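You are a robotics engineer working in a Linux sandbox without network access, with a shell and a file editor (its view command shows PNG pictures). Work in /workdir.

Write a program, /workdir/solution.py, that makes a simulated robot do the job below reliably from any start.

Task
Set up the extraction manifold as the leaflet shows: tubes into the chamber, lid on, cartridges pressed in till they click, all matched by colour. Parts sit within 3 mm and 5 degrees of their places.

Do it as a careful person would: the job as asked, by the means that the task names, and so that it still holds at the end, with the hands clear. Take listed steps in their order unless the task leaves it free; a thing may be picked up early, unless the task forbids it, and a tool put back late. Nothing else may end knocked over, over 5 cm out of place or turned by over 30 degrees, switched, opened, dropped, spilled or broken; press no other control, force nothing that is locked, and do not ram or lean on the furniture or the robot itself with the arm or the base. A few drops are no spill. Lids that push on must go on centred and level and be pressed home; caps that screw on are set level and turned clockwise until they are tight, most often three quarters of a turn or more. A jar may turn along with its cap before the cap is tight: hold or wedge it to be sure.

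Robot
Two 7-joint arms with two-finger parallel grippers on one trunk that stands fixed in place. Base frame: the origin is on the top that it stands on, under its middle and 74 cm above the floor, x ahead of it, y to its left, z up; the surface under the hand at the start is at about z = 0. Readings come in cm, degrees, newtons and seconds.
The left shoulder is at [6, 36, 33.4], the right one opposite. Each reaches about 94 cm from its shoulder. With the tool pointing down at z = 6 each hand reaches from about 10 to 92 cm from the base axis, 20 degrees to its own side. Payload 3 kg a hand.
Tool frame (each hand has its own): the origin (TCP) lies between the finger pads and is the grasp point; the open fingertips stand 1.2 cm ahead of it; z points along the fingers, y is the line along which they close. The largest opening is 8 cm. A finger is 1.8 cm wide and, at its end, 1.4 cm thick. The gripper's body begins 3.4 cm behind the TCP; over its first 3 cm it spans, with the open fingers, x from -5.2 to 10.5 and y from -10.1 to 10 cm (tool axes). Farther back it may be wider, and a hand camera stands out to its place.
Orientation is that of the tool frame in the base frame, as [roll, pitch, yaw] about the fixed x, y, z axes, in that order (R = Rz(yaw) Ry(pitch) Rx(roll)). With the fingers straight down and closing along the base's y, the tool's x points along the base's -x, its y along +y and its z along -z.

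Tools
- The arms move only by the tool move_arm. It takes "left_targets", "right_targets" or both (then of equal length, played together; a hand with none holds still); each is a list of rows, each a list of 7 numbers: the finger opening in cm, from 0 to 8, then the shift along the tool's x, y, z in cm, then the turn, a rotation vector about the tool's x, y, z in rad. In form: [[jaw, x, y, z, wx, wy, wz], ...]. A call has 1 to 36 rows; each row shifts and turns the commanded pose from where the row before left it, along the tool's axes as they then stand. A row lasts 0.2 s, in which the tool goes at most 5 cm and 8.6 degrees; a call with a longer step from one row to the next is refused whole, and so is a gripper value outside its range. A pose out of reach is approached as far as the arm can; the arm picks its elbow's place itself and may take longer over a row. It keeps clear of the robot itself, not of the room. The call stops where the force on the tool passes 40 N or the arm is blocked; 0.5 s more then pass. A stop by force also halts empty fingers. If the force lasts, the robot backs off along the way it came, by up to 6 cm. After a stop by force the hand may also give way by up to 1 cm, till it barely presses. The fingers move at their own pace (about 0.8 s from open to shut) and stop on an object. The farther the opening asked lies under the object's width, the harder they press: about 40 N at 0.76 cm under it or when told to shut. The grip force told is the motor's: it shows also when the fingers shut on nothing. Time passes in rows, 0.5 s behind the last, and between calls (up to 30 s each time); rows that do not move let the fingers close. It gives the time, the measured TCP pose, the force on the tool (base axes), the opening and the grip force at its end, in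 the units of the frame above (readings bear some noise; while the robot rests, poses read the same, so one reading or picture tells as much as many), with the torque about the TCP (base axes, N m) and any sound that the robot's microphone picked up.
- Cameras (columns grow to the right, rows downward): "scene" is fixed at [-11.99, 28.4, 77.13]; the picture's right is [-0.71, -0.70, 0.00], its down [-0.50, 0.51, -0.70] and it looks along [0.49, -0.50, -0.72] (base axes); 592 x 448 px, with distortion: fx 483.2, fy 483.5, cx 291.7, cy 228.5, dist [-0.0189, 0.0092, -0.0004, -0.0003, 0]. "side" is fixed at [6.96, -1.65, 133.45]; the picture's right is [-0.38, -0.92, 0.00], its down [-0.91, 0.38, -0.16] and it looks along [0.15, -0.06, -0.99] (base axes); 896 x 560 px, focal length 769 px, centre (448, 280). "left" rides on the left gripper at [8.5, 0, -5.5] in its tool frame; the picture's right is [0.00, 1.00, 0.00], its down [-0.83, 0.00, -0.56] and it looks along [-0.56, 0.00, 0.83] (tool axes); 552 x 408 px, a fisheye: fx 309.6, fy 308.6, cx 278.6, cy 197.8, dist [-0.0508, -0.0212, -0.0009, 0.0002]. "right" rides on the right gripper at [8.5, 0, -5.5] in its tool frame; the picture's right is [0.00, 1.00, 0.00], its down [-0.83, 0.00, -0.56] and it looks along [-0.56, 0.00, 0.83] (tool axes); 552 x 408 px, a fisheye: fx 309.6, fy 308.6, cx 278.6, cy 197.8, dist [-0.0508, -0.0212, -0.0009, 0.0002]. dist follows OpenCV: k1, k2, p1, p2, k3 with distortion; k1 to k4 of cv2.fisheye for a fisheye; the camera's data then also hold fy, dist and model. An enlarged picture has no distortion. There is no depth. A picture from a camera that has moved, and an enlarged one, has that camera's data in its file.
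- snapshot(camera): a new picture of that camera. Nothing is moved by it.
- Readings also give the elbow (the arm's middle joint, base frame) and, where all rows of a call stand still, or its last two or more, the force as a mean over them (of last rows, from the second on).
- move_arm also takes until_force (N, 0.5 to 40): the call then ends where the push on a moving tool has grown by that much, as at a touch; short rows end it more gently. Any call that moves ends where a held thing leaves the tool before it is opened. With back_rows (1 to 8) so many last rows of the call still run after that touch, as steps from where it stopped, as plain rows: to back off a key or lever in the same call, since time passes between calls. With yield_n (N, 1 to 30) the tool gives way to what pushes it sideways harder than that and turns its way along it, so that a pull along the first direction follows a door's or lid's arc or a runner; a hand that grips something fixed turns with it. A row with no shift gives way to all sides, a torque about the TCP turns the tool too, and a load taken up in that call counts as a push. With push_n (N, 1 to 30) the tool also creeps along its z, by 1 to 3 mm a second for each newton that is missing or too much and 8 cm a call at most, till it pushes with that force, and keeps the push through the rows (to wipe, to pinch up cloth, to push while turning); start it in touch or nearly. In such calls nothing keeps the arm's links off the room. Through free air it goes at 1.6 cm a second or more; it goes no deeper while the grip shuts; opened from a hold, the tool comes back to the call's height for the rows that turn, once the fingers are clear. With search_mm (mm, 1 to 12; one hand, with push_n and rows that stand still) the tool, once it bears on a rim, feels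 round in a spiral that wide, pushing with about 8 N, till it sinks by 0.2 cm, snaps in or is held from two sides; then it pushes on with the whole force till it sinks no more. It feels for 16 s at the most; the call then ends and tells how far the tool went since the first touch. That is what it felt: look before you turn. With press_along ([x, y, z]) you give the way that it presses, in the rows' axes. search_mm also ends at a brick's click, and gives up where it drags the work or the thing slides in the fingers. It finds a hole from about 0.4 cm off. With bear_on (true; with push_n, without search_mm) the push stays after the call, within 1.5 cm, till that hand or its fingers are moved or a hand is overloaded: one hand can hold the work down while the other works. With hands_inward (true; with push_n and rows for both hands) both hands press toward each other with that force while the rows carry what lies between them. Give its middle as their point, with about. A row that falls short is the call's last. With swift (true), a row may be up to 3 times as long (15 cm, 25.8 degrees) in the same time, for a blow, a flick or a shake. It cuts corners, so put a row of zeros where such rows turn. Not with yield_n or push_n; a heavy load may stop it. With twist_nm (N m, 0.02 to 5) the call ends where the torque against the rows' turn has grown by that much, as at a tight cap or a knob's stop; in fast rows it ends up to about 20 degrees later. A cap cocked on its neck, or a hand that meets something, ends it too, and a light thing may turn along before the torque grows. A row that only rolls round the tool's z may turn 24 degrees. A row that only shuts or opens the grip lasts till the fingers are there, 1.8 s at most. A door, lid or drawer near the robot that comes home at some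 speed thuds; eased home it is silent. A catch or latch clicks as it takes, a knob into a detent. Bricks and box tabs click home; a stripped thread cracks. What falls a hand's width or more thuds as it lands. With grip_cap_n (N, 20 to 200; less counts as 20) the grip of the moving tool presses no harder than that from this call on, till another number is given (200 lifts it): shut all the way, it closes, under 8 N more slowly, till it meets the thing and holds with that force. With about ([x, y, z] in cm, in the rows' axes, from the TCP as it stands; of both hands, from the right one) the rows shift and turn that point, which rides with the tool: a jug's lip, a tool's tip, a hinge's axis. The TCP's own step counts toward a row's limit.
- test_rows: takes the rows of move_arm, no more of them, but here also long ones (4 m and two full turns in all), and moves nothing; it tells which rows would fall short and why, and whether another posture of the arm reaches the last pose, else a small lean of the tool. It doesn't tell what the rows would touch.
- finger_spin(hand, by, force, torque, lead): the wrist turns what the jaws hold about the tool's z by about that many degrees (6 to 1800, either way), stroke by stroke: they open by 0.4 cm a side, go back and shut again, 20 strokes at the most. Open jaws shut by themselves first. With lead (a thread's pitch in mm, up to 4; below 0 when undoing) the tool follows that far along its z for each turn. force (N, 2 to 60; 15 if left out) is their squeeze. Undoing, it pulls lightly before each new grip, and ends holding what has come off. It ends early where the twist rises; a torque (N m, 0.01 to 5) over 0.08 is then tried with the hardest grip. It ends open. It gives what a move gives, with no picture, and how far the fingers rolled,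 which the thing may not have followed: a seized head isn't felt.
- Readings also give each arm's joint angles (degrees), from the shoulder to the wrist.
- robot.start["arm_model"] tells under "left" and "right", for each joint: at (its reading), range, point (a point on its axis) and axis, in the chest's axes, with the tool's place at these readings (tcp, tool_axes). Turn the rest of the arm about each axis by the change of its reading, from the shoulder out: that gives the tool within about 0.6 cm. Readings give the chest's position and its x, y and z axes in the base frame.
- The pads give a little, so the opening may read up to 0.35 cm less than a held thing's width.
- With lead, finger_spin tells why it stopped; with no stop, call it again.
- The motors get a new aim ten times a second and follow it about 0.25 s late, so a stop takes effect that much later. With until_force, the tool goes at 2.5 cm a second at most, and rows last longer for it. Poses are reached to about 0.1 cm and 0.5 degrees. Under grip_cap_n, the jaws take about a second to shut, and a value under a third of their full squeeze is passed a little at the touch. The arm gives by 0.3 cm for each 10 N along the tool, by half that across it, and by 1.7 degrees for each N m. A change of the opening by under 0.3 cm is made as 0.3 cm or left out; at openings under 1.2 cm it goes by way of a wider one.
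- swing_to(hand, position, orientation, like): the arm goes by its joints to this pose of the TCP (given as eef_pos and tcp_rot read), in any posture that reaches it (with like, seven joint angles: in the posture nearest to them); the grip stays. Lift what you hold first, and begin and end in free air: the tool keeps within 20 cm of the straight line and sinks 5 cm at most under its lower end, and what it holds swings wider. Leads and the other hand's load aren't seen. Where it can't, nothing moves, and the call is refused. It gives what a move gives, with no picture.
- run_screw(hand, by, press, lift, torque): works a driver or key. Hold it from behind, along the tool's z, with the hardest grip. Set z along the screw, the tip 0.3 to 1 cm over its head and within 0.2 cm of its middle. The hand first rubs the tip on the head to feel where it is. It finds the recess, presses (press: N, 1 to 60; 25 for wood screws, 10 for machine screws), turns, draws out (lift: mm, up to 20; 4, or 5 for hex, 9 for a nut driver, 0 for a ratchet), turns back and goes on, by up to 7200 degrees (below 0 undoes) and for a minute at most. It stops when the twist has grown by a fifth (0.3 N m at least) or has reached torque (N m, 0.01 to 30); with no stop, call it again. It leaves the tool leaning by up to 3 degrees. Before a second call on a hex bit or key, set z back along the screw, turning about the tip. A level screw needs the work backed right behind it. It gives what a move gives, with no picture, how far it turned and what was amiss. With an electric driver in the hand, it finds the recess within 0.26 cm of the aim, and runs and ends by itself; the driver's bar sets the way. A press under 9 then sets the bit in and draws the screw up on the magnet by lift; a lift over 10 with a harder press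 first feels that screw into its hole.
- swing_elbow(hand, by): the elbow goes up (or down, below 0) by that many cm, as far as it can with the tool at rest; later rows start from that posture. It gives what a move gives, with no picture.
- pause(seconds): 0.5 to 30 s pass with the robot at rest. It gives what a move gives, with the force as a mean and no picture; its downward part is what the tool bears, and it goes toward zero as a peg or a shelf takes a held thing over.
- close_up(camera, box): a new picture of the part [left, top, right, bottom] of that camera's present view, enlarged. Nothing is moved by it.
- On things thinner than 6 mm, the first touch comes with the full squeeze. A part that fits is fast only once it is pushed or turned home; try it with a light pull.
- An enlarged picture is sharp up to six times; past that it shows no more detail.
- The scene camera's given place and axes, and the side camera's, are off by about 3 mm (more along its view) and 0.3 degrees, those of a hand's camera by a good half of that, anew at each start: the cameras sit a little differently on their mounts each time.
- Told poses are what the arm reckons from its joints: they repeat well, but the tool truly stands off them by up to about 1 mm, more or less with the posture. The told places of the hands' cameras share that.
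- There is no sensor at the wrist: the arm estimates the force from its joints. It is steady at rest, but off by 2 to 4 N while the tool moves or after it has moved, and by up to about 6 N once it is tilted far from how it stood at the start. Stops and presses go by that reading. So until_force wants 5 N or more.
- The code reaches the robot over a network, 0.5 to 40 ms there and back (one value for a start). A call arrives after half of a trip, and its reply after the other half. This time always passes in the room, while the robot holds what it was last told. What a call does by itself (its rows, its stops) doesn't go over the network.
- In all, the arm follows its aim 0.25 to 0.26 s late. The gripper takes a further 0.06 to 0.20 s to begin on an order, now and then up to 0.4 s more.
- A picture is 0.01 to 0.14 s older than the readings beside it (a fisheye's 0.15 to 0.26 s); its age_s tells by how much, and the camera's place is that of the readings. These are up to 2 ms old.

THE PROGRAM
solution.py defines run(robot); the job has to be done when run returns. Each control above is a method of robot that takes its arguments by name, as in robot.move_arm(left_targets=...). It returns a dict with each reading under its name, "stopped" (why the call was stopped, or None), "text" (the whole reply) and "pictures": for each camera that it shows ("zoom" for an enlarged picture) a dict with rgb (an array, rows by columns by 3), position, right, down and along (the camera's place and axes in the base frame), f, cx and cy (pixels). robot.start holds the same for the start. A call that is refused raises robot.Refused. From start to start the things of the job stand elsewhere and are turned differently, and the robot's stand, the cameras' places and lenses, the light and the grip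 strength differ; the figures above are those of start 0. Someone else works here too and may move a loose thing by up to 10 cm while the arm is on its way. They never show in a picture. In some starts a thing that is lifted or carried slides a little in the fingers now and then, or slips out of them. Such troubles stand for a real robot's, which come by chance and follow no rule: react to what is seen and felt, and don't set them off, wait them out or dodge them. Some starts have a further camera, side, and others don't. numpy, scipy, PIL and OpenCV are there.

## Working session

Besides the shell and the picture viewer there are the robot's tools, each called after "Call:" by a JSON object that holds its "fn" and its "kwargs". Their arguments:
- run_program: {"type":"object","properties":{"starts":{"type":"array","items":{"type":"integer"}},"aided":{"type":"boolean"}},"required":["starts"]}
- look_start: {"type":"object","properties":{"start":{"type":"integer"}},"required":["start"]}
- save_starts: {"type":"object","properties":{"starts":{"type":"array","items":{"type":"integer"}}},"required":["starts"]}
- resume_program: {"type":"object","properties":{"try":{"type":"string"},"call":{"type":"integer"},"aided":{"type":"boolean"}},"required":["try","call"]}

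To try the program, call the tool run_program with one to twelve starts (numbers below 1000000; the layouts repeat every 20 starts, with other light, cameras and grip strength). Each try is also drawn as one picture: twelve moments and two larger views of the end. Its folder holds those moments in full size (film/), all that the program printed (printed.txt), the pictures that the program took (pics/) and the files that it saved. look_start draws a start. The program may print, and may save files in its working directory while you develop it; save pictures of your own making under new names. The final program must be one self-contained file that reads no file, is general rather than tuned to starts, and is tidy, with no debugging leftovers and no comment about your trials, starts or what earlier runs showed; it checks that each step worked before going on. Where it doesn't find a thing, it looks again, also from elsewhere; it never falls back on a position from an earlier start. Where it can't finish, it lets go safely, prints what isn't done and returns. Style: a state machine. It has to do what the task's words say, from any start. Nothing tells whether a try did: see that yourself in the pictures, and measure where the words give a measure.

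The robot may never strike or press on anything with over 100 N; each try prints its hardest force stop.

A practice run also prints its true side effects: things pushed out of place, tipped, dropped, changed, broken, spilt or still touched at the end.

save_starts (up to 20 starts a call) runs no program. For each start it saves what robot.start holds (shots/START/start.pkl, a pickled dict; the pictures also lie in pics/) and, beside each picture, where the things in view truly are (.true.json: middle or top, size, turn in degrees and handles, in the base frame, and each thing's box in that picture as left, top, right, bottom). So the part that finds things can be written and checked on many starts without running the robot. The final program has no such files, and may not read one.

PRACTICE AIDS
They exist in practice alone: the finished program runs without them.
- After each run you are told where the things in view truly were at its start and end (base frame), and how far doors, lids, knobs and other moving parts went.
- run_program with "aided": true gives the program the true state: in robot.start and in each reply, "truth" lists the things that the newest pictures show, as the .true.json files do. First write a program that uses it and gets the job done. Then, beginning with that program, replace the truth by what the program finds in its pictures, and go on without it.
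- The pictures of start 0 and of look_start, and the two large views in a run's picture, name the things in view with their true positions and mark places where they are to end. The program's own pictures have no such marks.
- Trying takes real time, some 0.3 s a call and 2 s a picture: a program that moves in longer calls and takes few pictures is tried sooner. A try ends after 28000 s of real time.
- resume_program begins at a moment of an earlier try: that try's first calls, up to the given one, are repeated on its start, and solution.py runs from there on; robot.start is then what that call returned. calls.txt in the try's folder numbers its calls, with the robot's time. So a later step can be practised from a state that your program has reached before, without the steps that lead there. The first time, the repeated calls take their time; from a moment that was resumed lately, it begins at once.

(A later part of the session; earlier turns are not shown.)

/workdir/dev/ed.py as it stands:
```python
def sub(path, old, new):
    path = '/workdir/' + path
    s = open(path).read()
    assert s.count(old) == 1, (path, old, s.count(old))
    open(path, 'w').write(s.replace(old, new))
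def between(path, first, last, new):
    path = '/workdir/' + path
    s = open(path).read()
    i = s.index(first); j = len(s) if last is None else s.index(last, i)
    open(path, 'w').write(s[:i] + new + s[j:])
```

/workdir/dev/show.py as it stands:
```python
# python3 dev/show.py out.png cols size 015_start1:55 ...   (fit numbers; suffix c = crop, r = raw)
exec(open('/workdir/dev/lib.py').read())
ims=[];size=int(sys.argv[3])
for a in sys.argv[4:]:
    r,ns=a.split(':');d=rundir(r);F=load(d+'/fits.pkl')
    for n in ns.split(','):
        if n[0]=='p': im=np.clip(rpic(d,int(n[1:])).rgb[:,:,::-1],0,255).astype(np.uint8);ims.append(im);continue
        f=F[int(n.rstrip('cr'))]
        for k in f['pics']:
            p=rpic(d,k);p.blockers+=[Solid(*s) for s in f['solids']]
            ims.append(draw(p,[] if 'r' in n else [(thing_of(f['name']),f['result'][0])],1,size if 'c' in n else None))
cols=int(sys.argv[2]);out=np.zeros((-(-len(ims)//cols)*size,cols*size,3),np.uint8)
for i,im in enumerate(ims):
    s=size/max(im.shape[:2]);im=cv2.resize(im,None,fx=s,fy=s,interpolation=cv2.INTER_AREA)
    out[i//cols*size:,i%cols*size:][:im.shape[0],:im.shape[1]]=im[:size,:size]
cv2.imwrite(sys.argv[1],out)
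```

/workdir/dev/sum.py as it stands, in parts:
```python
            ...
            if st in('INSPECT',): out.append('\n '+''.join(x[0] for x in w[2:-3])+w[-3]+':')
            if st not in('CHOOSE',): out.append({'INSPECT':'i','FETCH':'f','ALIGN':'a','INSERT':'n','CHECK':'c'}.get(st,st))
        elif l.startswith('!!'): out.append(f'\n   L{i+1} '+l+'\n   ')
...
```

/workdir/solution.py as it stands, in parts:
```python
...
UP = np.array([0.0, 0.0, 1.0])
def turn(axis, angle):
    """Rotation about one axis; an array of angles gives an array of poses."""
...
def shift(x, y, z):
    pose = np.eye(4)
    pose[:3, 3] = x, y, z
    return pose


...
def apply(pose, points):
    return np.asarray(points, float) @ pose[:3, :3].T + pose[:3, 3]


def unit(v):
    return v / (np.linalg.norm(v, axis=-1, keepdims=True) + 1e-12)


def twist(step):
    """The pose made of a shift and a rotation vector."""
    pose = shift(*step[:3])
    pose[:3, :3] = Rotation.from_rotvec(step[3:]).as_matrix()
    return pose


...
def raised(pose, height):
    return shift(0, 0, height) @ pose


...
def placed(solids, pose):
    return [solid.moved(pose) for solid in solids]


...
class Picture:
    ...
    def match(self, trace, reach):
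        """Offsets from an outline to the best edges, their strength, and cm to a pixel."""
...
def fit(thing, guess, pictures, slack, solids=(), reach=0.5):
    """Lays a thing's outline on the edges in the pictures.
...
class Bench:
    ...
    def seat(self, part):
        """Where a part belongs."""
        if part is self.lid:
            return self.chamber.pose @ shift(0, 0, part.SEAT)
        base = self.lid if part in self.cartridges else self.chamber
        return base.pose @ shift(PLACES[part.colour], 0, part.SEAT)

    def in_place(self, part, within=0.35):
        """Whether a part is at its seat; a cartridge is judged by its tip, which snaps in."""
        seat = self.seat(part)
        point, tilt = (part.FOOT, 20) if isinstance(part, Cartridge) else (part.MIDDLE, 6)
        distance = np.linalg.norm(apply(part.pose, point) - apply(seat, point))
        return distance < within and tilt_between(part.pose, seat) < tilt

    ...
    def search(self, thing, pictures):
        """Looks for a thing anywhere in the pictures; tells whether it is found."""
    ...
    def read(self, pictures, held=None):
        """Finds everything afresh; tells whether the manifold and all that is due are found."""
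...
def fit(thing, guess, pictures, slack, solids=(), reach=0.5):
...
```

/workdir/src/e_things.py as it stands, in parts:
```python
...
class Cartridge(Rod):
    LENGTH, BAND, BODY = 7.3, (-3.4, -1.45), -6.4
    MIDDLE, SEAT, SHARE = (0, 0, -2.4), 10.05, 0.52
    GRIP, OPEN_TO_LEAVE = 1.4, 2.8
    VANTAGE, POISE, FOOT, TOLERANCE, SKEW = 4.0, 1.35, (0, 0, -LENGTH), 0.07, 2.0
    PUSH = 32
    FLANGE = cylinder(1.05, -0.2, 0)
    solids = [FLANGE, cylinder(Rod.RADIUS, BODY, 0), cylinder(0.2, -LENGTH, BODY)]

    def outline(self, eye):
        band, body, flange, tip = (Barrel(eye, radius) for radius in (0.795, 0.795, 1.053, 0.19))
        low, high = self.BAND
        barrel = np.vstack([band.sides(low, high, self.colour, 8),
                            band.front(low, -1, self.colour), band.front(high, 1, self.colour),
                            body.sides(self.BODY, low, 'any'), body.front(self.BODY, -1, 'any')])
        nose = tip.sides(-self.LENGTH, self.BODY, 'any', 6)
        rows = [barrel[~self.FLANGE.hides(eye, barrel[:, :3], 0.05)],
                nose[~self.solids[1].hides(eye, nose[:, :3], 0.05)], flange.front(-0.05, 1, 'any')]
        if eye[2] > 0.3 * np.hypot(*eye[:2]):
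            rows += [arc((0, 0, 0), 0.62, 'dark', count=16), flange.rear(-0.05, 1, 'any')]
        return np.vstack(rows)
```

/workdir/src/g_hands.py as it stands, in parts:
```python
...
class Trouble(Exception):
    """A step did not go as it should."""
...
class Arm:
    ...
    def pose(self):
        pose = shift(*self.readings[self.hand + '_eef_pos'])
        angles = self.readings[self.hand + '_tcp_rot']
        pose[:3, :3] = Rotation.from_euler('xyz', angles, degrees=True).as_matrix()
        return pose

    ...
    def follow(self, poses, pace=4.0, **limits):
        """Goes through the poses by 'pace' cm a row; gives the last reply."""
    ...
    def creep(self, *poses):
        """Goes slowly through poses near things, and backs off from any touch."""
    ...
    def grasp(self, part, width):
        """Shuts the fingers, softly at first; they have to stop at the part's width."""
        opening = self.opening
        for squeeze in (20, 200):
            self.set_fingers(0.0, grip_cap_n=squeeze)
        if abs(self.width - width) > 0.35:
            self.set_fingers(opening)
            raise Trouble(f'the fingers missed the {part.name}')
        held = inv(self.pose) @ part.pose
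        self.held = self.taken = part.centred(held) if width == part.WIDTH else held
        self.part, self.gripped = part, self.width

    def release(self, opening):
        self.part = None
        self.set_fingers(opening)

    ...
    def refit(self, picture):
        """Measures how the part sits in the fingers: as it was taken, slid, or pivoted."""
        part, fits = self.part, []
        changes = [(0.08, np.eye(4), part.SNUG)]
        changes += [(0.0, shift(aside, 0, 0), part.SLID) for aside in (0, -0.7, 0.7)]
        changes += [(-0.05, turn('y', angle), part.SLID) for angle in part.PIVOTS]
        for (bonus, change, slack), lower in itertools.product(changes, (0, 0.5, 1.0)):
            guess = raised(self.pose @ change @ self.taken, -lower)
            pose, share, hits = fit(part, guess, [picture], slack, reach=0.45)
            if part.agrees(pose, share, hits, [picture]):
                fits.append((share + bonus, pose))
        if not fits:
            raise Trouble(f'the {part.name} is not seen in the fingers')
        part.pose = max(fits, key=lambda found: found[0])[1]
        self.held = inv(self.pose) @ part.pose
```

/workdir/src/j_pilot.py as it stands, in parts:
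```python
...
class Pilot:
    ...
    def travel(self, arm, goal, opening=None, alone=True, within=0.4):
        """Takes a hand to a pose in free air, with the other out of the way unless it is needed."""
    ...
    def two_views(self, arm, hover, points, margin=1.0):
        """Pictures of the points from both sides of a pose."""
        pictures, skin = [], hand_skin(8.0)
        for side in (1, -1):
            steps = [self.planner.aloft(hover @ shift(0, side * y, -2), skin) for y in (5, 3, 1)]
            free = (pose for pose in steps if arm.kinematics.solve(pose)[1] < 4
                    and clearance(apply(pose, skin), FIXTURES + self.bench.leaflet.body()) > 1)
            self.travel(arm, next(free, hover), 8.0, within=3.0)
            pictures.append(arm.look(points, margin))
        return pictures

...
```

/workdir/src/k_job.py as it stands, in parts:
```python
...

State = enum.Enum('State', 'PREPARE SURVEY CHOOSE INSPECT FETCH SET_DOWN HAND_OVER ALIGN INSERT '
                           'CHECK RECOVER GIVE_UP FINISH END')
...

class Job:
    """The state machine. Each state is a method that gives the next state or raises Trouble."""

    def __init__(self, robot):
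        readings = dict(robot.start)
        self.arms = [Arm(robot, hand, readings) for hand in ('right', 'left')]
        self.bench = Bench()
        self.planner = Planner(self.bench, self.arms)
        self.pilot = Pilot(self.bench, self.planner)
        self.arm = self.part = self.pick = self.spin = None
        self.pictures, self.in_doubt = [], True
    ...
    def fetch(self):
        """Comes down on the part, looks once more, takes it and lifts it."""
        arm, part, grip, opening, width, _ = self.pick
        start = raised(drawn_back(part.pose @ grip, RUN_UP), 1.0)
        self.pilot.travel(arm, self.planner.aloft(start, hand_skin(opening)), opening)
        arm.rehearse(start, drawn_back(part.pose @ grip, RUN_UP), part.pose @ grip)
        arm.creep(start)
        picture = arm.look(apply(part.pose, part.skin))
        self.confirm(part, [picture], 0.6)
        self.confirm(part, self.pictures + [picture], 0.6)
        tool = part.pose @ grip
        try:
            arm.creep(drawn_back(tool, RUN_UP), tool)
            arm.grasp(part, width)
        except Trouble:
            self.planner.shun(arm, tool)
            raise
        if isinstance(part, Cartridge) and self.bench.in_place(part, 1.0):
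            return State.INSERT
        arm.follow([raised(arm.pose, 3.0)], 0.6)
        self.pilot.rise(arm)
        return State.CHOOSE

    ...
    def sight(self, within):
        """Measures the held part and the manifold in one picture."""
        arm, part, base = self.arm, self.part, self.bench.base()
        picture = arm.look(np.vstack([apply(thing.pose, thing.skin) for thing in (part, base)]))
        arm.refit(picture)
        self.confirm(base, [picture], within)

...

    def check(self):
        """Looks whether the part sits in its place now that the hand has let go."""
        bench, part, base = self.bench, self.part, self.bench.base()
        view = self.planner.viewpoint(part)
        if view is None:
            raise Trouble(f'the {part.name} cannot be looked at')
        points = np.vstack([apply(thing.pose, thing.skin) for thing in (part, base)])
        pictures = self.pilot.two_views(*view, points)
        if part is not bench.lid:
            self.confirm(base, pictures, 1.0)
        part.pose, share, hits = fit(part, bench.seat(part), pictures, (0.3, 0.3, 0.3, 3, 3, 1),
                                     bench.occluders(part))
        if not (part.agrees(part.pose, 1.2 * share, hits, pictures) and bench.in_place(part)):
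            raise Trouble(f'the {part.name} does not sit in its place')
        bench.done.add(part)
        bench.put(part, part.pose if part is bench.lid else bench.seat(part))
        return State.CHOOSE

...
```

```bash
cd /workdir && cat > /tmp/e1.py <<'E'
exec(open('/workdir/dev/ed.py').read())
J='src/k_job.py'
between(J,"State = enum.Enum","\n\nclass Job", '''State = enum.Enum('State', 'PREPARE SURVEY CHOOSE INSPECT FETCH SET_DOWN HAND_OVER ALIGN LOWER FEEL '
                           'PRESS LIFT_OFF LET_GO CHECK RECOVER GIVE_UP FINISH END')
SETBACKS_A_PART, SETBACKS_IN_ALL = 7, 24
SWINGS = sorted(itertools.product(range(-4, 5), (-1, 0, 1)), key=lambda a: np.hypot(a[0] / 1.8, a[1]))
PRESSES = (20, 1.0), (30, 1.5), (36, 3.0)
''')
sub(J,"""            return State.INSERT
        arm.follow([raised(arm.pose, 3.0)], 0.6)""","""            return State.PRESS
        arm.follow([raised(arm.pose, 3.0)], 0.6)""")
between(J,"        return State.INSERT\n\n    def height","    def check(self)",'''        return State.FEEL if isinstance(part, Cartridge) else State.LOWER

    def height(self):
        return self.part.pose[2, 3] - self.bench.seat(self.part)[2, 3]

    def lower(self):
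        """Lowers a tube or the lid until it touches, and pushes it down the rest of the way."""
        arm, part = self.arm, self.part
        if not arm.press(self.height() + 0.9, 6, 0.2)['stopped'] or self.height() > part.ENTERED:
            return State.LIFT_OFF
        if part is self.bench.lid or self.height() > 0.15:
            arm.press(self.height() + 1.2, part.PUSH, 0.1)
        return State.LET_GO if self.height() < part.SEATED else State.LIFT_OFF

    def tap(self, pose):
        """Sets the cartridge's tip down lightly under a pose; gives the height where it stops."""
        lifted = raised(self.arm.pose, 0.25)
        over = raised(pose, lifted[2, 3] - pose[2, 3])
        self.arm.follow([lifted, over, over], 0.5)
        self.arm.press(self.height() + 0.3, 10, 0.07)
        return self.height()

    def feel(self):
        """Taps the rim of the port, then swings the tip about its middle till it sinks in."""
        arm, poised = self.arm, self.arm.pose
        arm.clicked = False
        rim = self.tap(poised @ shift(0, 0.42, 0))
        for pitch, roll in SWINGS if 0.62 < rim < 1.1 else ():
            sunk = rim - self.tap(poised @ turn('y', pitch) @ turn('x', roll))
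            if arm.clicked or sunk > 0.15:
                return State.PRESS
            if sunk < -0.2:
                break
        return State.LET_GO if arm.clicked else State.LIFT_OFF

    def press(self):
        """Rights the cartridge about its tip and presses it, harder each time, till it clicks."""
        arm, part = self.arm, self.part
        for force, further in PRESSES:
            if arm.clicked:
                break
            self.sight(0.4)
            port = apply(self.bench.seat(part), part.FOOT) + self.height() * UP
            if np.linalg.norm(apply(part.pose, part.FOOT) - port) > 0.55:
                return State.LIFT_OFF
            tilt = np.cross(unit(part.pose[:3, 3] - port), UP)
            if np.linalg.norm(tilt) > 0.015 and self.height() > 0.25:
                arm.follow([shift(*port) @ twist(np.r_[0, 0, 0, tilt]) @ shift(*-port) @ arm.pose])
            arm.press(self.height() + further, force, 0.07)
        if not arm.clicked:
            self.sight(0.4)
        return State.LET_GO if arm.clicked or self.bench.in_place(part, 0.25) else State.LIFT_OFF

    def lift_off(self):
        """Lifts a part that has missed its seat, to line it up anew."""
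        self.arm.follow([raised(self.arm.pose, 1.0 + max(0.0, -self.height()))], 0.5)
        if self.attempt % 3 == 0:
            raise Trouble(f'the {self.part.name} does not go in')
        return State.ALIGN

    def let_go(self):
        self.arm.release(self.part.OPEN_TO_LEAVE)
        self.bench.placed.add(self.part)
        self.arm.creep(raised(self.arm.pose, 3.5))
        return State.CHECK

''')
sub('src/e_things.py',"    PUSH = 32\n","")
H='src/g_hands.py'
sub(H,"self.part, self.gripped = part, self.width","self.part, self.gripped, self.clicked = part, self.width, False")
between(H,"        part, fits = self.part, []","            pose, share, hits = fit(part, guess",'''        part, fits = self.part, []
        changes = [(0.08, np.eye(4), part.SNUG)]
        changes += [(0.0, shift(aside, 0, 0), part.SLID) for aside in (0, -0.7, 0.7)]
        changes += [(-0.05, turn('y', angle), part.SLID) for angle in part.PIVOTS]
        guesses = [(bonus, raised(self.pose @ change @ self.taken, slide), slack)
                   for bonus, change, slack in changes for slide in (0.6, 0, -0.5, -1.0)]
        for bonus, guess, slack in guesses + [(0.0, part.pose, part.SLID)]:
''')
P='src/j_pilot.py'
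sub(P,"""            self.travel(arm, next(free, hover), 8.0, within=3.0)
""","""            try:
                self.travel(arm, next(free, hover), 8.0, within=5.0)
            except OutOfReach:
                self.travel(arm, hover, 8.0, within=3.0)
""")
E
python3 /tmp/e1.py && ./build.sh && python3 -c "
import solution as s; print(s.SWINGS)" && rm -f log.txt && sed -i "s/'INSERT':'n'/'LOWER':'n','FEEL':'F','PRESS':'P','LET_GO':'g'/" dev/sum.py && cat > dev/ins.py <<'E'
import sys,re,glob
# tap heights and presses of each cartridge
for d in sorted(sum([glob.glob(f'/workdir/runs/{a}*') for a in sys.argv[1:]],[])):
    L=open(d+'/log.txt').read().split('\n');st='';out=[];z0=None;z=0
    for i,l in enumerate(L):
        if l.startswith('=='):
            st=l.split()[1]
            if st=='FEEL' or (st=='PRESS' and not out): out+=[l.split()[2][:3]]; z0=None
            if st=='LIFT_OFF' and out: out.append('LIFT')
            if st in('CHOOSE','RECOVER') and out: print(d[-7:],' '.join(out));out=[]
        if l.startswith('   #'):
            z=float(re.search(r"\[([^\]]*)\] F",l)[1].split()[2])
            if st in('FEEL','PRESS') and z0 is not None:
                f=re.search(r"until_force': (\d+)",l)
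                if f: out.append(('' if st=='FEEL' else f'P{f[1]}:')+f"{z-z0:.2f}"+('*' if 'snap' in l else ''))
                elif st=='PRESS': out.append('R')
        if l.startswith('  height'): z0=z-float(l.split()[1])
        if l.startswith('  inhand') and st=='PRESS': w=l.split(); out.append(f"({w[2]},{w[4]},{w[6]})")
        m=re.match(r'  fit\d+ (\w+) cartridge .*tilt (\S+)',l)
        if m and st=='CHECK': out.append('-> '+m[2])
E
```

```text
built 1938
[(0, 0), (-1, 0), (1, 0), (0, -1), (0, 1), (-2, 0), (2, 0), (-1, -1), (-1, 1), (1, -1), (1, 1), (-2, -1), (-2, 1), (2, -1), (2, 1), (-3, 0), (3, 0), (-3, -1), (-3, 1), (3, -1), (3, 1), (-4, 0), (4, 0), (-4, -1), (-4, 1), (4, -1), (4, 1)]
```

Call:
{"fn": "run_program", "kwargs": {"starts": [3,11,13,14], "aided": true}}

```text
start 3: the program ran to its end; ended at 923 s after 526 calls; force stops 0; side effects: none; picture: runs/025_start3/film.png
truly, at the start (base frame, cm): manifold chamber middle [25.6, 4.9, 4.8], turned -151.0 degrees; collection tube middle [25.1, 36.1, 4.6], turned -75.0 degrees; collection tube middle [26.2, 31.8, 4.6], turned -75.0 degrees; collection tube middle [27.4, 27.6, 4.6], turned -75.0 degrees; collection tube middle [28.6, 23.4, 4.6], turned -75.0 degrees; manifold lid middle [22.8, -21.9, 2.6], turned -86.0 degrees; extraction cartridge middle [29.4, -8.4, 0.9], turned 85.0 degrees; extraction cartridge middle [29.5, -19.2, 4.7], turned -86.0 degrees; extraction cartridge middle [29.8, -23.6, 4.7], turned -86.0 degrees; extraction cartridge middle [31.7, -30.2, 1.6], turned -95.0 degrees; manifold leaflet middle [54.2, 16.4, 13.3], turned -81.0 degrees; label tape roll middle [59.0, 54.0, 1.0], turned -90.0 degrees; collection tube holder middle [26.8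, 29.7, 1.7], turned -75.0 degrees
truly, at the end (base frame, cm): manifold chamber middle [25.6, 4.9, 4.8], turned -151.0 degrees; collection tube middle [25.4, 4.8, 4.8], turned -77.0 degrees; collection tube middle [32.4, 8.6, 4.8], turned -1.0 degrees; collection tube middle [21.8, 2.9, 4.8], turned -151.0 degrees; collection tube middle [28.9, 6.7, 4.8], turned -46.0 degrees; manifold lid middle [27.1, 5.8, 10.8], turned -151.0 degrees; extraction cartridge middle [21.8, 2.9, 15.4], turned -13.0 degrees; extraction cartridge middle [25.3, 4.8, 15.4], turned 171.0 degrees; extraction cartridge middle [28.8, 6.7, 15.4], turned -79.0 degrees; extraction cartridge middle [32.3, 8.6, 15.4], turned -176.0 degrees
align: the green cartridge slipped out of the fingers
The manifold is set up.

start 11: the program ran to its end; ended at 711 s after 453 calls; force stops 0; side effects: none; picture: runs/025_start11/film.png
truly, at the start (base frame, cm): manifold chamber middle [22.5, -8.8, 4.8], turned -160.0 degrees; collection tube middle [23.4, 17.9, 4.6], turned -94.0 degrees; collection tube middle [23.2, 13.5, 4.6], turned -94.0 degrees; collection tube middle [22.9, 9.2, 4.6], turned -94.0 degrees; collection tube middle [22.6, 4.8, 4.6], turned -94.0 degrees; manifold lid middle [24.9, -37.9, 2.6], turned -99.0 degrees; extraction cartridge middle [32.7, -32.5, 4.7], turned -99.0 degrees; extraction cartridge middle [32.0, -36.8, 4.7], turned -99.0 degrees; extraction cartridge middle [31.3, -41.1, 4.7], turned -99.0 degrees; extraction cartridge middle [30.6, -45.5, 4.7], turned -99.0 degrees; manifold leaflet middle [57.7, -16.1, 13.3], turned -90.0 degrees; cartridge holder middle [26.5, -38.1, 1.0], turned -99.0 degrees; lens wipe box middle [59.0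, -61.0, 3.5], turned -97.0 degrees
truly, at the end (base frame, cm): manifold chamber middle [22.5, -8.8, 4.8], turned -160.0 degrees; collection tube middle [22.2, -8.9, 4.8], turned -88.0 degrees; collection tube middle [29.8, -6.2, 4.8], turned -118.0 degrees; collection tube middle [18.5, -10.3, 4.8], turned -74.0 degrees; collection tube middle [26.0, -7.6, 4.8], turned -89.0 degrees; manifold lid middle [24.1, -8.3, 10.8], turned -160.0 degrees; extraction cartridge middle [18.5, -10.3, 15.5], turned -84.0 degrees; extraction cartridge middle [22.3, -8.9, 15.4], turned -32.0 degrees; extraction cartridge middle [26.0, -7.6, 15.4], turned -32.0 degrees; extraction cartridge middle [29.8, -6.2, 15.4], turned -72.0 degrees
The manifold is set up.

start 13: the program ran to its end; ended at 658 s after 430 calls; force stops 0; side effects: none; picture: runs/025_start13/film.png
truly, at the start (base frame, cm): manifold chamber middle [30.9, 5.1, 4.8], turned -138.0 degrees; collection tube middle [24.4, 37.1, 4.6], turned -68.0 degrees; collection tube middle [26.0, 33.0, 4.6], turned -68.0 degrees; collection tube middle [27.6, 28.9, 4.6], turned -68.0 degrees; collection tube middle [29.2, 24.9, 4.6], turned -68.0 degrees; manifold lid middle [22.7, -19.7, 2.6], turned -101.0 degrees; extraction cartridge middle [30.6, -14.5, 4.7], turned -101.0 degrees; extraction cartridge middle [29.8, -18.8, 4.7], turned -101.0 degrees; extraction cartridge middle [28.9, -23.1, 4.7], turned -101.0 degrees; extraction cartridge middle [28.1, -27.5, 4.7], turned -101.0 degrees; manifold leaflet middle [55.5, 10.3, 13.3], turned -93.0 degrees; label tape roll middle [59.0, 54.0, 1.0], turned -90.0 degrees; lens wipe box middle [59.0, -46.0, 3.5], turned -97.0 degrees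; cartridge holder middle [24.2, -20.0, 1.0], turned -101.0 degrees
truly, at the end (base frame, cm): manifold chamber middle [30.9, 5.1, 4.8], turned -138.0 degrees; collection tube middle [30.7, 4.9, 4.8], turned -86.0 degrees; collection tube middle [36.6, 10.3, 4.8], turned 20.0 degrees; collection tube middle [27.7, 2.2, 4.8], turned -100.0 degrees; collection tube middle [33.7, 7.6, 4.8], turned -147.0 degrees; manifold lid middle [32.1, 6.2, 10.8], turned -137.0 degrees; extraction cartridge middle [27.7, 2.2, 15.4], turned -39.0 degrees; extraction cartridge middle [30.7, 4.9, 15.4], turned -28.0 degrees; extraction cartridge middle [33.6, 7.6, 15.4], turned -100.0 degrees; extraction cartridge middle [36.5, 10.3, 15.4], turned -100.0 degrees
align: the lid is not where it was
The manifold is set up.

start 14: the program ran to its end; ended at 600 s after 381 calls; force stops 0; side effects: none; picture: runs/025_start14/film.png
truly, at the start (base frame, cm): manifold chamber middle [27.9, -3.2, 4.8], turned 162.0 degrees; collection tube middle [32.8, 31.4, 4.6], turned -123.0 degrees; collection tube middle [30.5, 27.7, 4.6], turned -123.0 degrees; collection tube middle [28.1, 24.0, 4.6], turned -123.0 degrees; collection tube middle [25.7, 20.3, 4.6], turned -123.0 degrees; manifold lid middle [22.2, -24.6, 2.6], turned -85.0 degrees; extraction cartridge middle [28.4, -17.5, 4.7], turned -85.0 degrees; extraction cartridge middle [28.8, -21.9, 4.7], turned -85.0 degrees; extraction cartridge middle [29.1, -26.3, 4.7], turned -85.0 degrees; extraction cartridge middle [29.5, -30.6, 4.7], turned -85.0 degrees; manifold leaflet middle [55.8, -2.7, 13.3], turned -90.0 degrees; collection tube holder middle [29.3, 25.8, 1.7], turned -123.0 degrees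; cartridge holder middle [23.8, -24.5, 1.0], turned -85.0 degrees
truly, at the end (base frame, cm): manifold chamber middle [27.9, -3.2, 4.8], turned 162.0 degrees; collection tube middle [27.7, -3.1, 4.8], turned -95.0 degrees; collection tube middle [35.3, -5.6, 4.8], turned -141.0 degrees; collection tube middle [23.9, -1.8, 4.8], turned -64.0 degrees; collection tube middle [31.5, -4.4, 4.8], turned -111.0 degrees; manifold lid middle [29.6, -3.7, 10.8], turned 162.0 degrees; extraction cartridge middle [23.9, -1.8, 15.4], turned -74.0 degrees; extraction cartridge middle [27.7, -3.0, 15.4], turned -71.0 degrees; extraction cartridge middle [31.4, -4.3, 15.4], turned -26.0 degrees; extraction cartridge middle [35.3, -5.5, 15.4], turned -56.0 degrees
The manifold is set up.
```

```bash
cd /workdir && python3 dev/ins.py 025; python3 dev/sum.py 025
```

```text
start11 blu 0.87 0.81 0.82 0.81 0.80 0.80 0.78 0.78 0.77 0.76 0.77 0.78 -0.08 (+0.02,-0.04,5.1) LIFT blu 0.83 0.48 (-0.56,+0.42,0.2) P20:-0.40* R -> 3.7/3
start11 gre 0.85 0.41 (+0.01,-0.02,0.8) R P20:-0.06* -> 0.6/0
start11 yel 0.82 0.82 0.81 0.81 0.80 0.81 0.79 0.79 0.73 0.35 (+0.07,-0.09,1.6) R P20:0.35 (+0.08,-0.09,1.8) P30:-0.05* -> 1.3/1
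start11 red 0.87 0.52 (-0.02,-0.09,0.5) P20:-0.02* -> 0.8/1
start13 blu 0.89 0.51 (-0.02,-0.04,2.0) P20:-0.01* -> 0.8/1
start13 gre 0.86 0.44 (+0.01,-0.05,2.5) P20:-0.07* -> 1.4/1
start13 yel 0.82 0.78 0.78 0.79 0.78 0.75 0.76 0.75 0.75 0.74 0.73 0.73 0.37 (-0.01,-0.12,0.7) P20:-0.06* -> 0.5/0
start13 red 0.81 0.51 (+0.03,+0.13,1.5) P20:0.09 (+0.02,+0.10,1.0) P30:-0.19* -> 1.0/0
start14 blu 0.84 0.48 (-0.01,-0.05,1.6) P20:-0.08* -> 0.6/1
start14 gre 0.87 0.52 (+0.02,+0.09,2.9) P20:-0.17* R -> 1.8/2
start14 yel 0.87 0.88 0.46 (+0.44,+0.09,5.4) R P20:-0.11* -> 0.9/0
start14 red 0.88 0.47 (-0.06,-0.05,1.5) P20:0.37 (-0.07,-0.05,1.4) P30:0.01* -> 1.4/1
_start3 yel 0.82 0.81 0.56 (-0.02,-0.06,1.9) P20:-0.35* R -> 0.2/0
_start3 red 0.80 0.78 0.35 (-0.07,-0.07,0.7) P20:-0.09* -> 0.2/0
_start3 gre 0.86 0.91 0.90 0.91 0.91 0.91 0.89 0.87 0.90 0.89 0.89 0.88 0.83 0.84 0.48 (+0.04,+0.07,3.5) R P20:-0.07* -> 1.3/1
_start3 blu 0.87 0.52 (-0.01,-0.02,0.4) P20:-0.03* -> 0.4/1
## 025_start11
PREPARE SURVEY 
 yt#33: i (l t-10 d0.4 o3.2) f a n g c 
 rt#66: i [short L82 0.3/0] SWING (r t0 d0.4 o3.2) f a n g c 
 gt#101: i (r t-10 d0.4 o3.2) f a n g c 
 bt#134: i (l t0 d0.4 o3.2) f a n g c 
 l#175: i [short L234 2.2/3] (l t0 d-4.0 o6.6) f a n g c 
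 bc#215: i (l t10 d1.4 o3.2) f a [short L308 15.3/11] SWING F P LIFT_OFF a F P snap g c 
 gc#299: i (l t0 d1.4 o3.2) f a F P h0.40 snap g c 
 yc#339: i (l t-10 d1.4 o3.2) f a F P h0.46 snap g c 
 rc#404: i [short L580 0.3/0] (r t20 d1.4 o3.2) f a F P snap g c FINISH
 low: SUR.pads=0.89/107@0 INS.tube=0.7/84@29 FET.tube=0.73/129@22 ALI.tube=0.69/37@38 ALI.cham=0.59/64@35 CHE.cham=0.66/271@40 CHE.tube=0.58/84@28 INS.lid=0.95/250@42 FET.lid=0.95/374@44 ALI.lid=0.86/109@47 CHE.lid=0.88/116@110 INS.cart=0.81/137@68 FET.cart=0.78/206@71 ALI.cart=0.64/35@106 PRE.cart=0.74/58@58 PRE.lid=0.87/61@109 CHE.cart=0.82/157@111 | 452 real 849
## 025_start13
PREPARE SURVEY SWING 
 yt#34: i (r t0 d0.4 o3.2) f a n g c 
 gt#72: i (r t0 d0.4 o3.2) f a n g c 
 bt#112: i (r t0 d0.4 o3.2) f a n g c 
 rt#145: i (r t0 d0.4 o3.2) f a n g c 
 l#181: i (l t0 d-4.0 o6.6) f a n g c 
 bc#221: i (l t0 d1.4 o3.2) f a 
   L328 !! TROUBLE align the lid is not where it was
    RECOVER SURVEY a F P snap g c 
 gc#281: i (l t0 d1.4 o3.2) f a F P snap g c 
 yc#320: i (l t0 d1.4 o3.2) f a F P snap g c 
 rc#384: i (l t0 d1.4 o3.2) f a F P snap g c FINISH
 low: SUR.pads=0.93/111@0 INS.tube=0.55/66@2 FET.tube=0.57/103@4 ALI.tube=0.7/37@16 ALI.cham=0.47/114@21 CHE.cham=0.52/218@31 CHE.tube=0.55/81@23 INS.lid=0.9/236@44 FET.lid=0.91/359@46 ALI.lid=0.62/54@59 CHE.lid=0.72/157@66 INS.cart=0.75/119@79 FET.cart=0.66/160@81 ALI.cart=0.53/41@84 PRE.cart=0.59/46@88 PRE.lid=0.75/49@89 CHE.cart=0.61/116@91 | 429 real 757
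## 025_start14
PREPARE SURVEY [short L16 0.3/0] SWING 
 yt#34: i SWING (r t0 d0.4 o3.2) f a n g c 
 gt#72: i (r t0 d0.4 o3.2) f a n g c 
 bt#105: i (r t0 d0.4 o3.2) f a n g c 
 rt#138: i (r t0 d0.4 o3.2) f a n g c 
 l#172: i (l t0 d-4.0 o6.6) f a n g c 
 bc#207: i (l t0 d1.4 o3.2) f a F P snap g c 
 gc#250: i (l t0 d1.4 o3.2) f a F P snap g c 
 yc#293: i (l t0 d1.4 o3.2) f a F P h0.39 snap g c 
 rc#335: i (l t0 d1.4 o3.2) f a F P snap g c FINISH
 low: SUR.pads=0.97/116@0 INS.tube=0.57/68@13 FET.tube=0.54/97@15 ALI.tube=0.73/37@18 ALI.cham=0.69/165@19 CHE.cham=0.63/275@29 CHE.tube=0.54/79@21 INS.lid=0.94/249@40 FET.lid=0.94/371@42 ALI.lid=0.77/87@64 CHE.lid=0.89/145@82 INS.cart=0.76/145@47 FET.cart=0.68/58@61 ALI.cart=0.71/57@87 PRE.cart=0.71/54@93 PRE.lid=0.81/83@70 CHE.cart=0.7/134@72 | 380 real 662
## 025_start3
PREPARE SURVEY [short L15 0.3/0] SWING 
 yt#34: i [short L43 0.4/0] (r t0 d0.4 o3.2) f a n g c 
 gt#68: i (r t0 d0.4 o3.2) f a n g c 
 bt#103: i (r t0 d0.4 o3.2) f a n g c 
 rt#136: i (r t0 d0.4 o3.2) f a n g c 
 l#172: i (l t0 d-4.0 o6.6) f a n g c 
 gc#206: i (l t10 d1.4 o3.2) f a [STOP L301] 
   L302 !! TROUBLE align the green cartridge slipped out of the fingers
    RECOVER SURVEY 
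 yc#250: i (l t0 d1.4 o3.2) f a F P snap g c 
 rc#298: i (r t105 d5.0 o2.8) f [short L419 0.3/0] HAND_OVER [short L437 0.3/0] a F P snap g c 
 gc#359: i (l t90 d4.8 o2.8) f HAND_OVER a F P h0.44 snap g c 
 bc#440: i [short L625 0.3/0] (l t-90 d1.2 o2.3 R) f SET_DOWN 
 bc#464: i (l t90 d4.8 o2.8) f HAND_OVER a F P snap g c FINISH
 low: SUR.pads=0.95/113@0 INS.tube=0.73/85@11 FET.tube=0.71/124@13 ALI.tube=0.71/37@36 ALI.cham=0.59/86@37 CHE.cham=0.65/289@27 CHE.tube=0.57/84@28 INS.lid=0.91/241@40 FET.lid=0.92/365@42 ALI.lid=0.88/56@135 CHE.lid=0.89/205@63 INS.cart=0.0/0@69 FET.cart=0.44/42@128 ALI.cart=0.67/53@86 PRE.cart=0.74/59@88 PRE.lid=0.91/52@143 CHE.cart=0.78/150@64 INS.tray=0.55/21@115 HAN.cart=0.65/92@103 | 525 real 1068
```

```bash
cd /workdir && sed -n 304,400p runs/025_start11/log.txt | grep -v "height\|n3 \|n4 " | cut -c1-190 | sed 's/stopped in row.*asked.*/S/' ; sed -n 318,329p runs/025_start13/log.txt | cut -c1-200
```

```text
== ALIGN blue cartridge #231 real 380
   #232 t351 l  n13  [ 21.62 -25.19  21.71] F [0.5, 1.1, -0.6] w 1.55 q[41,36,43,94,-24,74,-154]  
   #233 t352 l  n6  [ 21.63 -25.21  21.71] F [0.5, 1.3, -0.5] w 1.55   
   #234 t354 l swing_elbow n0 {'hand': 'left', 'by': 8.990648120379262} [ 21.59 -25.22  21.68] F [0.3, 0.4, -1.2] w 1.55 q[59,29,20,94,-10,70,-163]  
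  POSTURE want [  66.    3.    8.  132.    4.   56. -163.] got [  59.   29.   20.   94.  -10.   70. -163.] [18.37 -10.29 21.57|z -0.107 0.157 -0.98|yaw -54.7] off 15.3/11
   #237 t357 l swing_to n0 {'hand': 'left', 'position': [18.36989311486189, -10.286563015097157, 31.569992022997305], 'orientation': [-179.81140513840074, 10.968867767489323, -54.69748133136
  fit54 blue cartridge p[240] share 0.89 hits 47 moved 0.00/0.0 [18.43 -10.40 23.10|z 0.017 -0.028 1.00|yaw 125.2] ERR [-0.13  0.1  -0.04] tilt 1.9/0
  inhand x +0.00 z -0.01 turned 1.0
  fit55 lid p[240] share 0.96 hits 127 moved 0.04/0.0 [24.00 -8.19 8.96|z 0.000 -0.000 1.00|yaw -159.7] ERR [-0.1   0.01 -0.04] tilt 0.0/0
   #242 t361 l  n7 {'until_force': 9} [ 18.31 -10.18  18.91] F [1.0, 1.0, -1.7] w 1.55   
  fit56 blue cartridge p[244] share 0.81 hits 43 moved 0.00/0.0 [18.36 -10.26 20.41|z -0.006 0.008 1.00|yaw 125.2] ERR [-0.02  0.11 -0.04] tilt 0.6/1
  inhand x +0.01 z -0.00 turned 0.4
  fit57 lid p[244] share 0.95 hits 118 moved 0.03/0.1 [24.01 -8.18 8.97|z 0.000 -0.001 1.00|yaw -159.7] ERR [-0.09  0.02 -0.03] tilt 0.0/0
== FEEL blue cartridge #244 real 398
   #246 t368 l  n28 {'until_force': 10} [ 18.   -10.36  18.42] F [0.5, -0.1, -1.2] w 1.55  S
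   #248 t371 l  n21 {'until_force': 10} [ 18.27 -10.29  18.36] F [1.5, -0.5, -0.7] w 1.53  S
   #250 t375 l  n20 {'until_force': 10} [ 18.33 -10.16  18.37] F [1.2, 0.8, -0.5] w 1.53  S
   #252 t379 l  n20 {'until_force': 10} [ 18.32 -10.17  18.35] F [1.4, 0.9, -0.4] w 1.53  S
   #254 t383 l  n20 {'until_force': 10} [ 18.29 -10.16  18.35] F [2.5, 0.8, -0.2] w 1.53  S
   #256 t386 l  n20 {'until_force': 10} [ 18.33 -10.2   18.35] F [1.1, 0.5, -0.7] w 1.53  S
   #258 t390 l  n21 {'until_force': 10} [ 18.28 -10.19  18.33] F [1.6, 0.1, 0.1] w 1.53  S
   #260 t394 l  n19 {'until_force': 10} [ 18.33 -10.2   18.32] F [2.6, 1.2, -0.4] w 1.53  S
   #262 t398 l  n19 {'until_force': 10} [ 18.29 -10.21  18.32] F [1.6, 0.5, -1.8] w 1.53  S
   #264 t401 l  n19 {'until_force': 10} [ 18.33 -10.15  18.31] F [1.9, 1.3, 0.0] w 1.53  S
   #266 t405 l  n20 {'until_force': 10} [ 18.26 -10.19  18.31] F [1.9, 1.1, 0.3] w 1.53  S
   #268 t408 l  n19 {'until_force': 10} [ 18.36 -10.17  18.32] F [2.1, 0.1, 0.2] w 1.53  S
   #270 t414 l  n19 {'until_force': 10} [ 18.25 -10.18  17.47] F [2.3, 0.4, 4.7] w 1.53   
   #271 t415 l  n1  [ 18.15 -10.11  17.5 ] F [1.8, -0.2, 0.1] w 1.53   
== PRESS blue cartridge #271 real 470
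  fit58 blue cartridge p[273] share 0.74 hits 58 moved 0.00/0.0 [18.28 -10.24 19.00|z 0.078 -0.085 0.99|yaw 125.5] ERR [-0.01  0.07 -0.02] tilt 6.6/9
  inhand x +0.02 z -0.04 turned 5.1
  fit59 lid p[273] share 0.92 hits 102 moved 0.03/0.0 [24.02 -8.20 8.99|z 0.000 -0.001 1.00|yaw -159.6] ERR [-0.08 -0.   -0.01] tilt 0.0/0
== LIFT_OFF blue cartridge #273 real 473
== ALIGN blue cartridge #274 real 475
   #275 t418 l  n2  [ 18.2  -10.12  20.33] F [0.5, 0.4, -1.8] w 1.53   
   #276 t419 l  n1  [ 18.39 -10.28  21.55] F [0.5, 1.0, -1.2] w 1.53   
  POSTURE want [ 117.    0.  -42.  136.    3.   49. -162.] got [  58.    0.   16.  136.    3.   48. -162.] [18.40 -10.30 21.53|z -0.052 0.074 -1.00|yaw -54.6] off 0.0/0
  fit60 blue cartridge p[278] share 0.78 hits 61 moved 0.00/0.0 [18.38 -10.30 23.09|z 0.005 -0.001 1.00|yaw 125.1] ERR [-0.04  0.   -0.06] tilt 0.3/2
  inhand x +0.04 z -0.05 turned 5.5
  fit61 lid p[278] share 0.97 hits 127 moved 0.06/0.1 [23.98 -8.20 8.97|z 0.001 -0.000 1.00|yaw -159.7] ERR [-0.12 -0.   -0.03] tilt 0.0/0
   #280 t422 l  n7 {'until_force': 9} [ 18.45 -10.26  18.79] F [1.3, 0.5, -1.0] w 1.53   
  fit62 blue cartridge p[282] share 0.81 hits 63 moved 0.00/0.0 [18.46 -10.27 20.34|z 0.004 0.001 1.00|yaw 125.1] ERR [-0.05  0.03 -0.01] tilt 0.2/2
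  inhand x +0.04 z -0.05 turned 5.4
  fit63 lid p[282] share 0.94 hits 117 moved 0.05/0.1 [24.01 -8.21 8.97|z 0.000 -0.000 1.00|yaw -159.7] ERR [-0.09 -0.02 -0.03] tilt 0.0/0
== FEEL blue cartridge #282 real 486
   #284 t428 l  n26 {'until_force': 10} [ 18.13 -10.64  18.32] F [1.5, 1.7, 0.8] w 1.53  S
   #286 t433 l  n20 {'until_force': 10} [ 18.49 -10.23  17.97] F [1.6, 1.1, -0.7] w 1.51  S
== ALIGN blue cartridge #237 real 352
   #238 t350 l  n6  [27.84  2.28 21.56] F [0.5, -0.8, 0.3] w 1.45   
  POSTURE want [ 55. -15.   3. 154.   1.  40. -66.] got [ 32. -16.  26. 154.  11.  40. -73.] [27.77 2.26 21.55|z 0.007 -0.010 -1.00|yaw 57.6] off 0.1/0
  fit56 blue cartridge p[240] share 0.74 hits 57 moved 0.00/0.0 [27.82 2.24 23.01|z -0.005 0.017 1.00|yaw -122.5] ERR [-0.06 -0.02 -0.04] tilt 1.0/1
  inhand x +0.00 z -0.02 turned 0.8
  fit57 lid p[240] share 0.69 hits 66 moved 0.07/0.1 [32.20 6.27 8.99|z -0.001 -0.001 1.00|yaw -137.5] ERR [-0.   -0.03 -0.01] tilt 0.0/0
   #242 t353 l  n7 {'until_force': 9} [27.82  2.27 18.96] F [-0.3, -1.0, 0.2] w 1.45   
  fit58 blue cartridge p[244] share 0.72 hits 56 moved 0.00/0.0 [27.79 2.23 20.43|z 0.001 -0.001 1.00|yaw -122.5] ERR [-0.01 -0.07 -0.02] tilt 0.1/2
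  inhand x +0.00 z -0.02 turned 0.9
  fit59 lid p[244] share 0.62 hits 54 moved 0.04/0.1 [32.23 6.26 8.99|z -0.000 -0.000 1.00|yaw -137.6] ERR [ 0.03 -0.04 -0.01] tilt 0.0/0
!! TROUBLE align the lid is not where it was
== RECOVER blue cartridge #244 real 362
```

```bash
cd /workdir && sed -n 400,425p runs/025_start11/log.txt | grep -v "height\|n3 \|n4 " | cut -c1-190 | sed 's/stopped in row.*asked.*/S/' ; awk '/== ALIGN yellow cartridge/{f=1} f{print} /== CHECK yellow cartridge/{if(f) exit}' runs/025_start14/log.txt | grep -v "height" | cut -c1-190| sed 's/stopped in row.*asked.*/S/'; export OMP_NUM_THREADS=1; python3 dev/show.py /tmp/a.png 3 520 025_start13:59,84,21 025_start11:63,64,65
```

```text
   #286 t433 l  n20 {'until_force': 10} [ 18.49 -10.23  17.97] F [1.6, 1.1, -0.7] w 1.51  S
== PRESS blue cartridge #286 real 499
  fit64 blue cartridge p[288] share 0.88 hits 47 moved 0.00/0.0 [18.12 -9.73 19.07|z -0.049 0.075 1.00|yaw 125.6] ERR [-0.2   0.4  -0.47] tilt 5.1/3
  inhand x -0.56 z +0.42 turned 0.2
  fit65 lid p[288] share 0.94 hits 109 moved 0.10/0.1 [24.07 -8.15 8.97|z 0.000 -0.001 1.00|yaw -159.8] ERR [-0.03  0.05 -0.03] tilt 0.0/0
   #289 t438 l  n16 {'until_force': 20} [ 18.51 -10.36  17.52] F [0.4, 2.0, 15.5] w 1.49   snap
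   #290 t439 l  n2  [ 18.51 -10.29  17.52] F [1.9, -2.5, 1.9] w 1.49   
== LET_GO blue cartridge #290 real 509
   #291 t440 l  n1  [ 18.46 -10.25  17.47] F [1.0, -0.6, -1.7] w 2.79   
   #292 t442 l  n7 {'until_force': 9} [ 18.49 -10.21  20.93] F [1.5, 1.0, -1.7] w 2.79   
== CHECK blue cartridge #292 real 511
   #293 t443 l  n1  [ 18.48 -10.24  22.36] F [0.8, 1.6, -1.9] w 2.79   
  fit66 lid p[296, 299] share 0.93 hits 200 moved 0.05/0.1 [24.04 -8.12 8.98|z 0.001 -0.000 1.00|yaw -159.7] ERR [-0.06  0.08 -0.02] tilt 0.1/0
  fit67 blue cartridge p[296, 299] share 0.86 hits 164 moved 0.41/3.7 [18.65 -10.52 19.13|z 0.040 -0.051 1.00|yaw -159.7] ERR [ 0.    0.07 -0.01] tilt 3.7/3
== CHOOSE blue cartridge #299 real 515
  pick green cartridge left tilt 0 depth 1.4 open 3.2 regrip False [32.03 -36.86 7.08|z 0.023 -0.015 -1.00|yaw -75.0]
== INSPECT green cartridge #299 real 520
   #300 t455 l  n14  [ 31.   -37.03  24.45] F [0.5, 0.6, -0.2] w 7.98 q[64,48,12,60,-11,72,-179]  
   #303 t457 l  n2  [ 36.75 -35.53  24.53] F [0.9, 0.0, -0.3] w 7.98   
  fit68 green cartridge p[302, 305] share 0.81 hits 137 moved 0.26/2.0 [31.96 -36.77 8.24|z 0.008 -0.001 1.00|yaw -0.0] ERR [-0.07  0.04 -0.11] tilt 0.4/0
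== ALIGN yellow cartridge #309 real 515
   #310 t486 l  n12  [31.44 -4.35 26.93] F [0.4, -0.5, -2.6] w 1.45 q[36,-8,22,137,4,50,6]  
  fit76 yellow cartridge p[312] share 0.84 hits 65 moved 0.00/0.0 [31.45 -4.37 28.27|z -0.017 0.019 1.00|yaw -48.5] ERR [ 0.11 -0.04  0.02] tilt 1.5/0
  inhand x -0.05 z +0.03 turned 1.5
  fit77 lid p[312] share 0.95 hits 78 moved 0.03/0.1 [29.59 -3.64 8.98|z 0.000 -0.000 1.00|yaw 161.7] ERR [-0.01 -0.04 -0.02] tilt 0.0/0
   #314 t492 l  n17 {'until_force': 9} [31.48 -4.23 19.05] F [0.7, -0.7, -1.9] w 1.45   
  fit78 yellow cartridge p[316] share 0.82 hits 63 moved 0.00/0.0 [31.49 -4.24 20.42|z -0.008 0.007 1.00|yaw -48.0] ERR [ 0.12 -0.07 -0.03] tilt 0.6/1
  inhand x -0.03 z +0.02 turned 1.8
  fit79 lid p[316] share 0.93 hits 73 moved 0.04/0.1 [29.61 -3.63 8.96|z -0.000 0.000 1.00|yaw 161.6] ERR [ 0.01 -0.03 -0.04] tilt 0.0/0
== FEEL yellow cartridge #316 real 529
   #317 t494 l  n3  [31.78 -3.98 19.23] F [1.0, -2.0, -1.2] w 1.45   
   #318 t498 l  n27 {'until_force': 10} [31.81 -3.99 18.51] F [0.7, 0.1, 0.2] w 1.45  S
   #319 t499 l  n3  [31.46 -4.16 18.77] F [0.6, -1.7, -0.8] w 1.45   
   #320 t502 l  n21 {'until_force': 10} [31.47 -4.2  18.52] F [0.5, -0.7, 0.8] w 1.45  S
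   #321 t503 l  n3  [31.45 -4.2  18.73] F [0.8, -0.6, -0.6] w 1.45   
   #322 t506 l  n20 {'until_force': 10} [31.46 -4.22 18.1 ] F [0.5, -0.4, -0.6] w 1.45  S
== PRESS yellow cartridge #322 real 555
  fit80 yellow cartridge p[324] share 0.77 hits 60 moved 0.00/0.0 [31.15 -3.89 19.41|z -0.063 0.066 1.00|yaw -48.1] ERR [ 0.08 -0.12 -0.12] tilt 5.2/5
  inhand x +0.44 z +0.09 turned 5.4
  fit81 lid p[324] share 0.92 hits 56 moved 0.04/0.1 [29.62 -3.65 8.97|z -0.001 0.000 1.00|yaw 161.5] ERR [ 0.02 -0.05 -0.03] tilt 0.0/0
   #325 t509 l  n1  [31.75 -4.52 18.1 ] F [-0.2, -1.5, -0.1] w 1.45   
   #326 t514 l  n21 {'until_force': 20} [31.77 -4.6  17.57] F [2.8, -1.2, -1.3] w 1.45  S
== LET_GO yellow cartridge #326 real 569
   #327 t515 l  n1  [31.66 -4.55 17.55] F [-0.4, 0.5, -2.9] w 2.83   
   #328 t516 l  n7 {'until_force': 9} [31.71 -4.52 21.03] F [0.0, -1.7, -2.1] w 2.83   
== CHECK yellow cartridge #328 real 571
```

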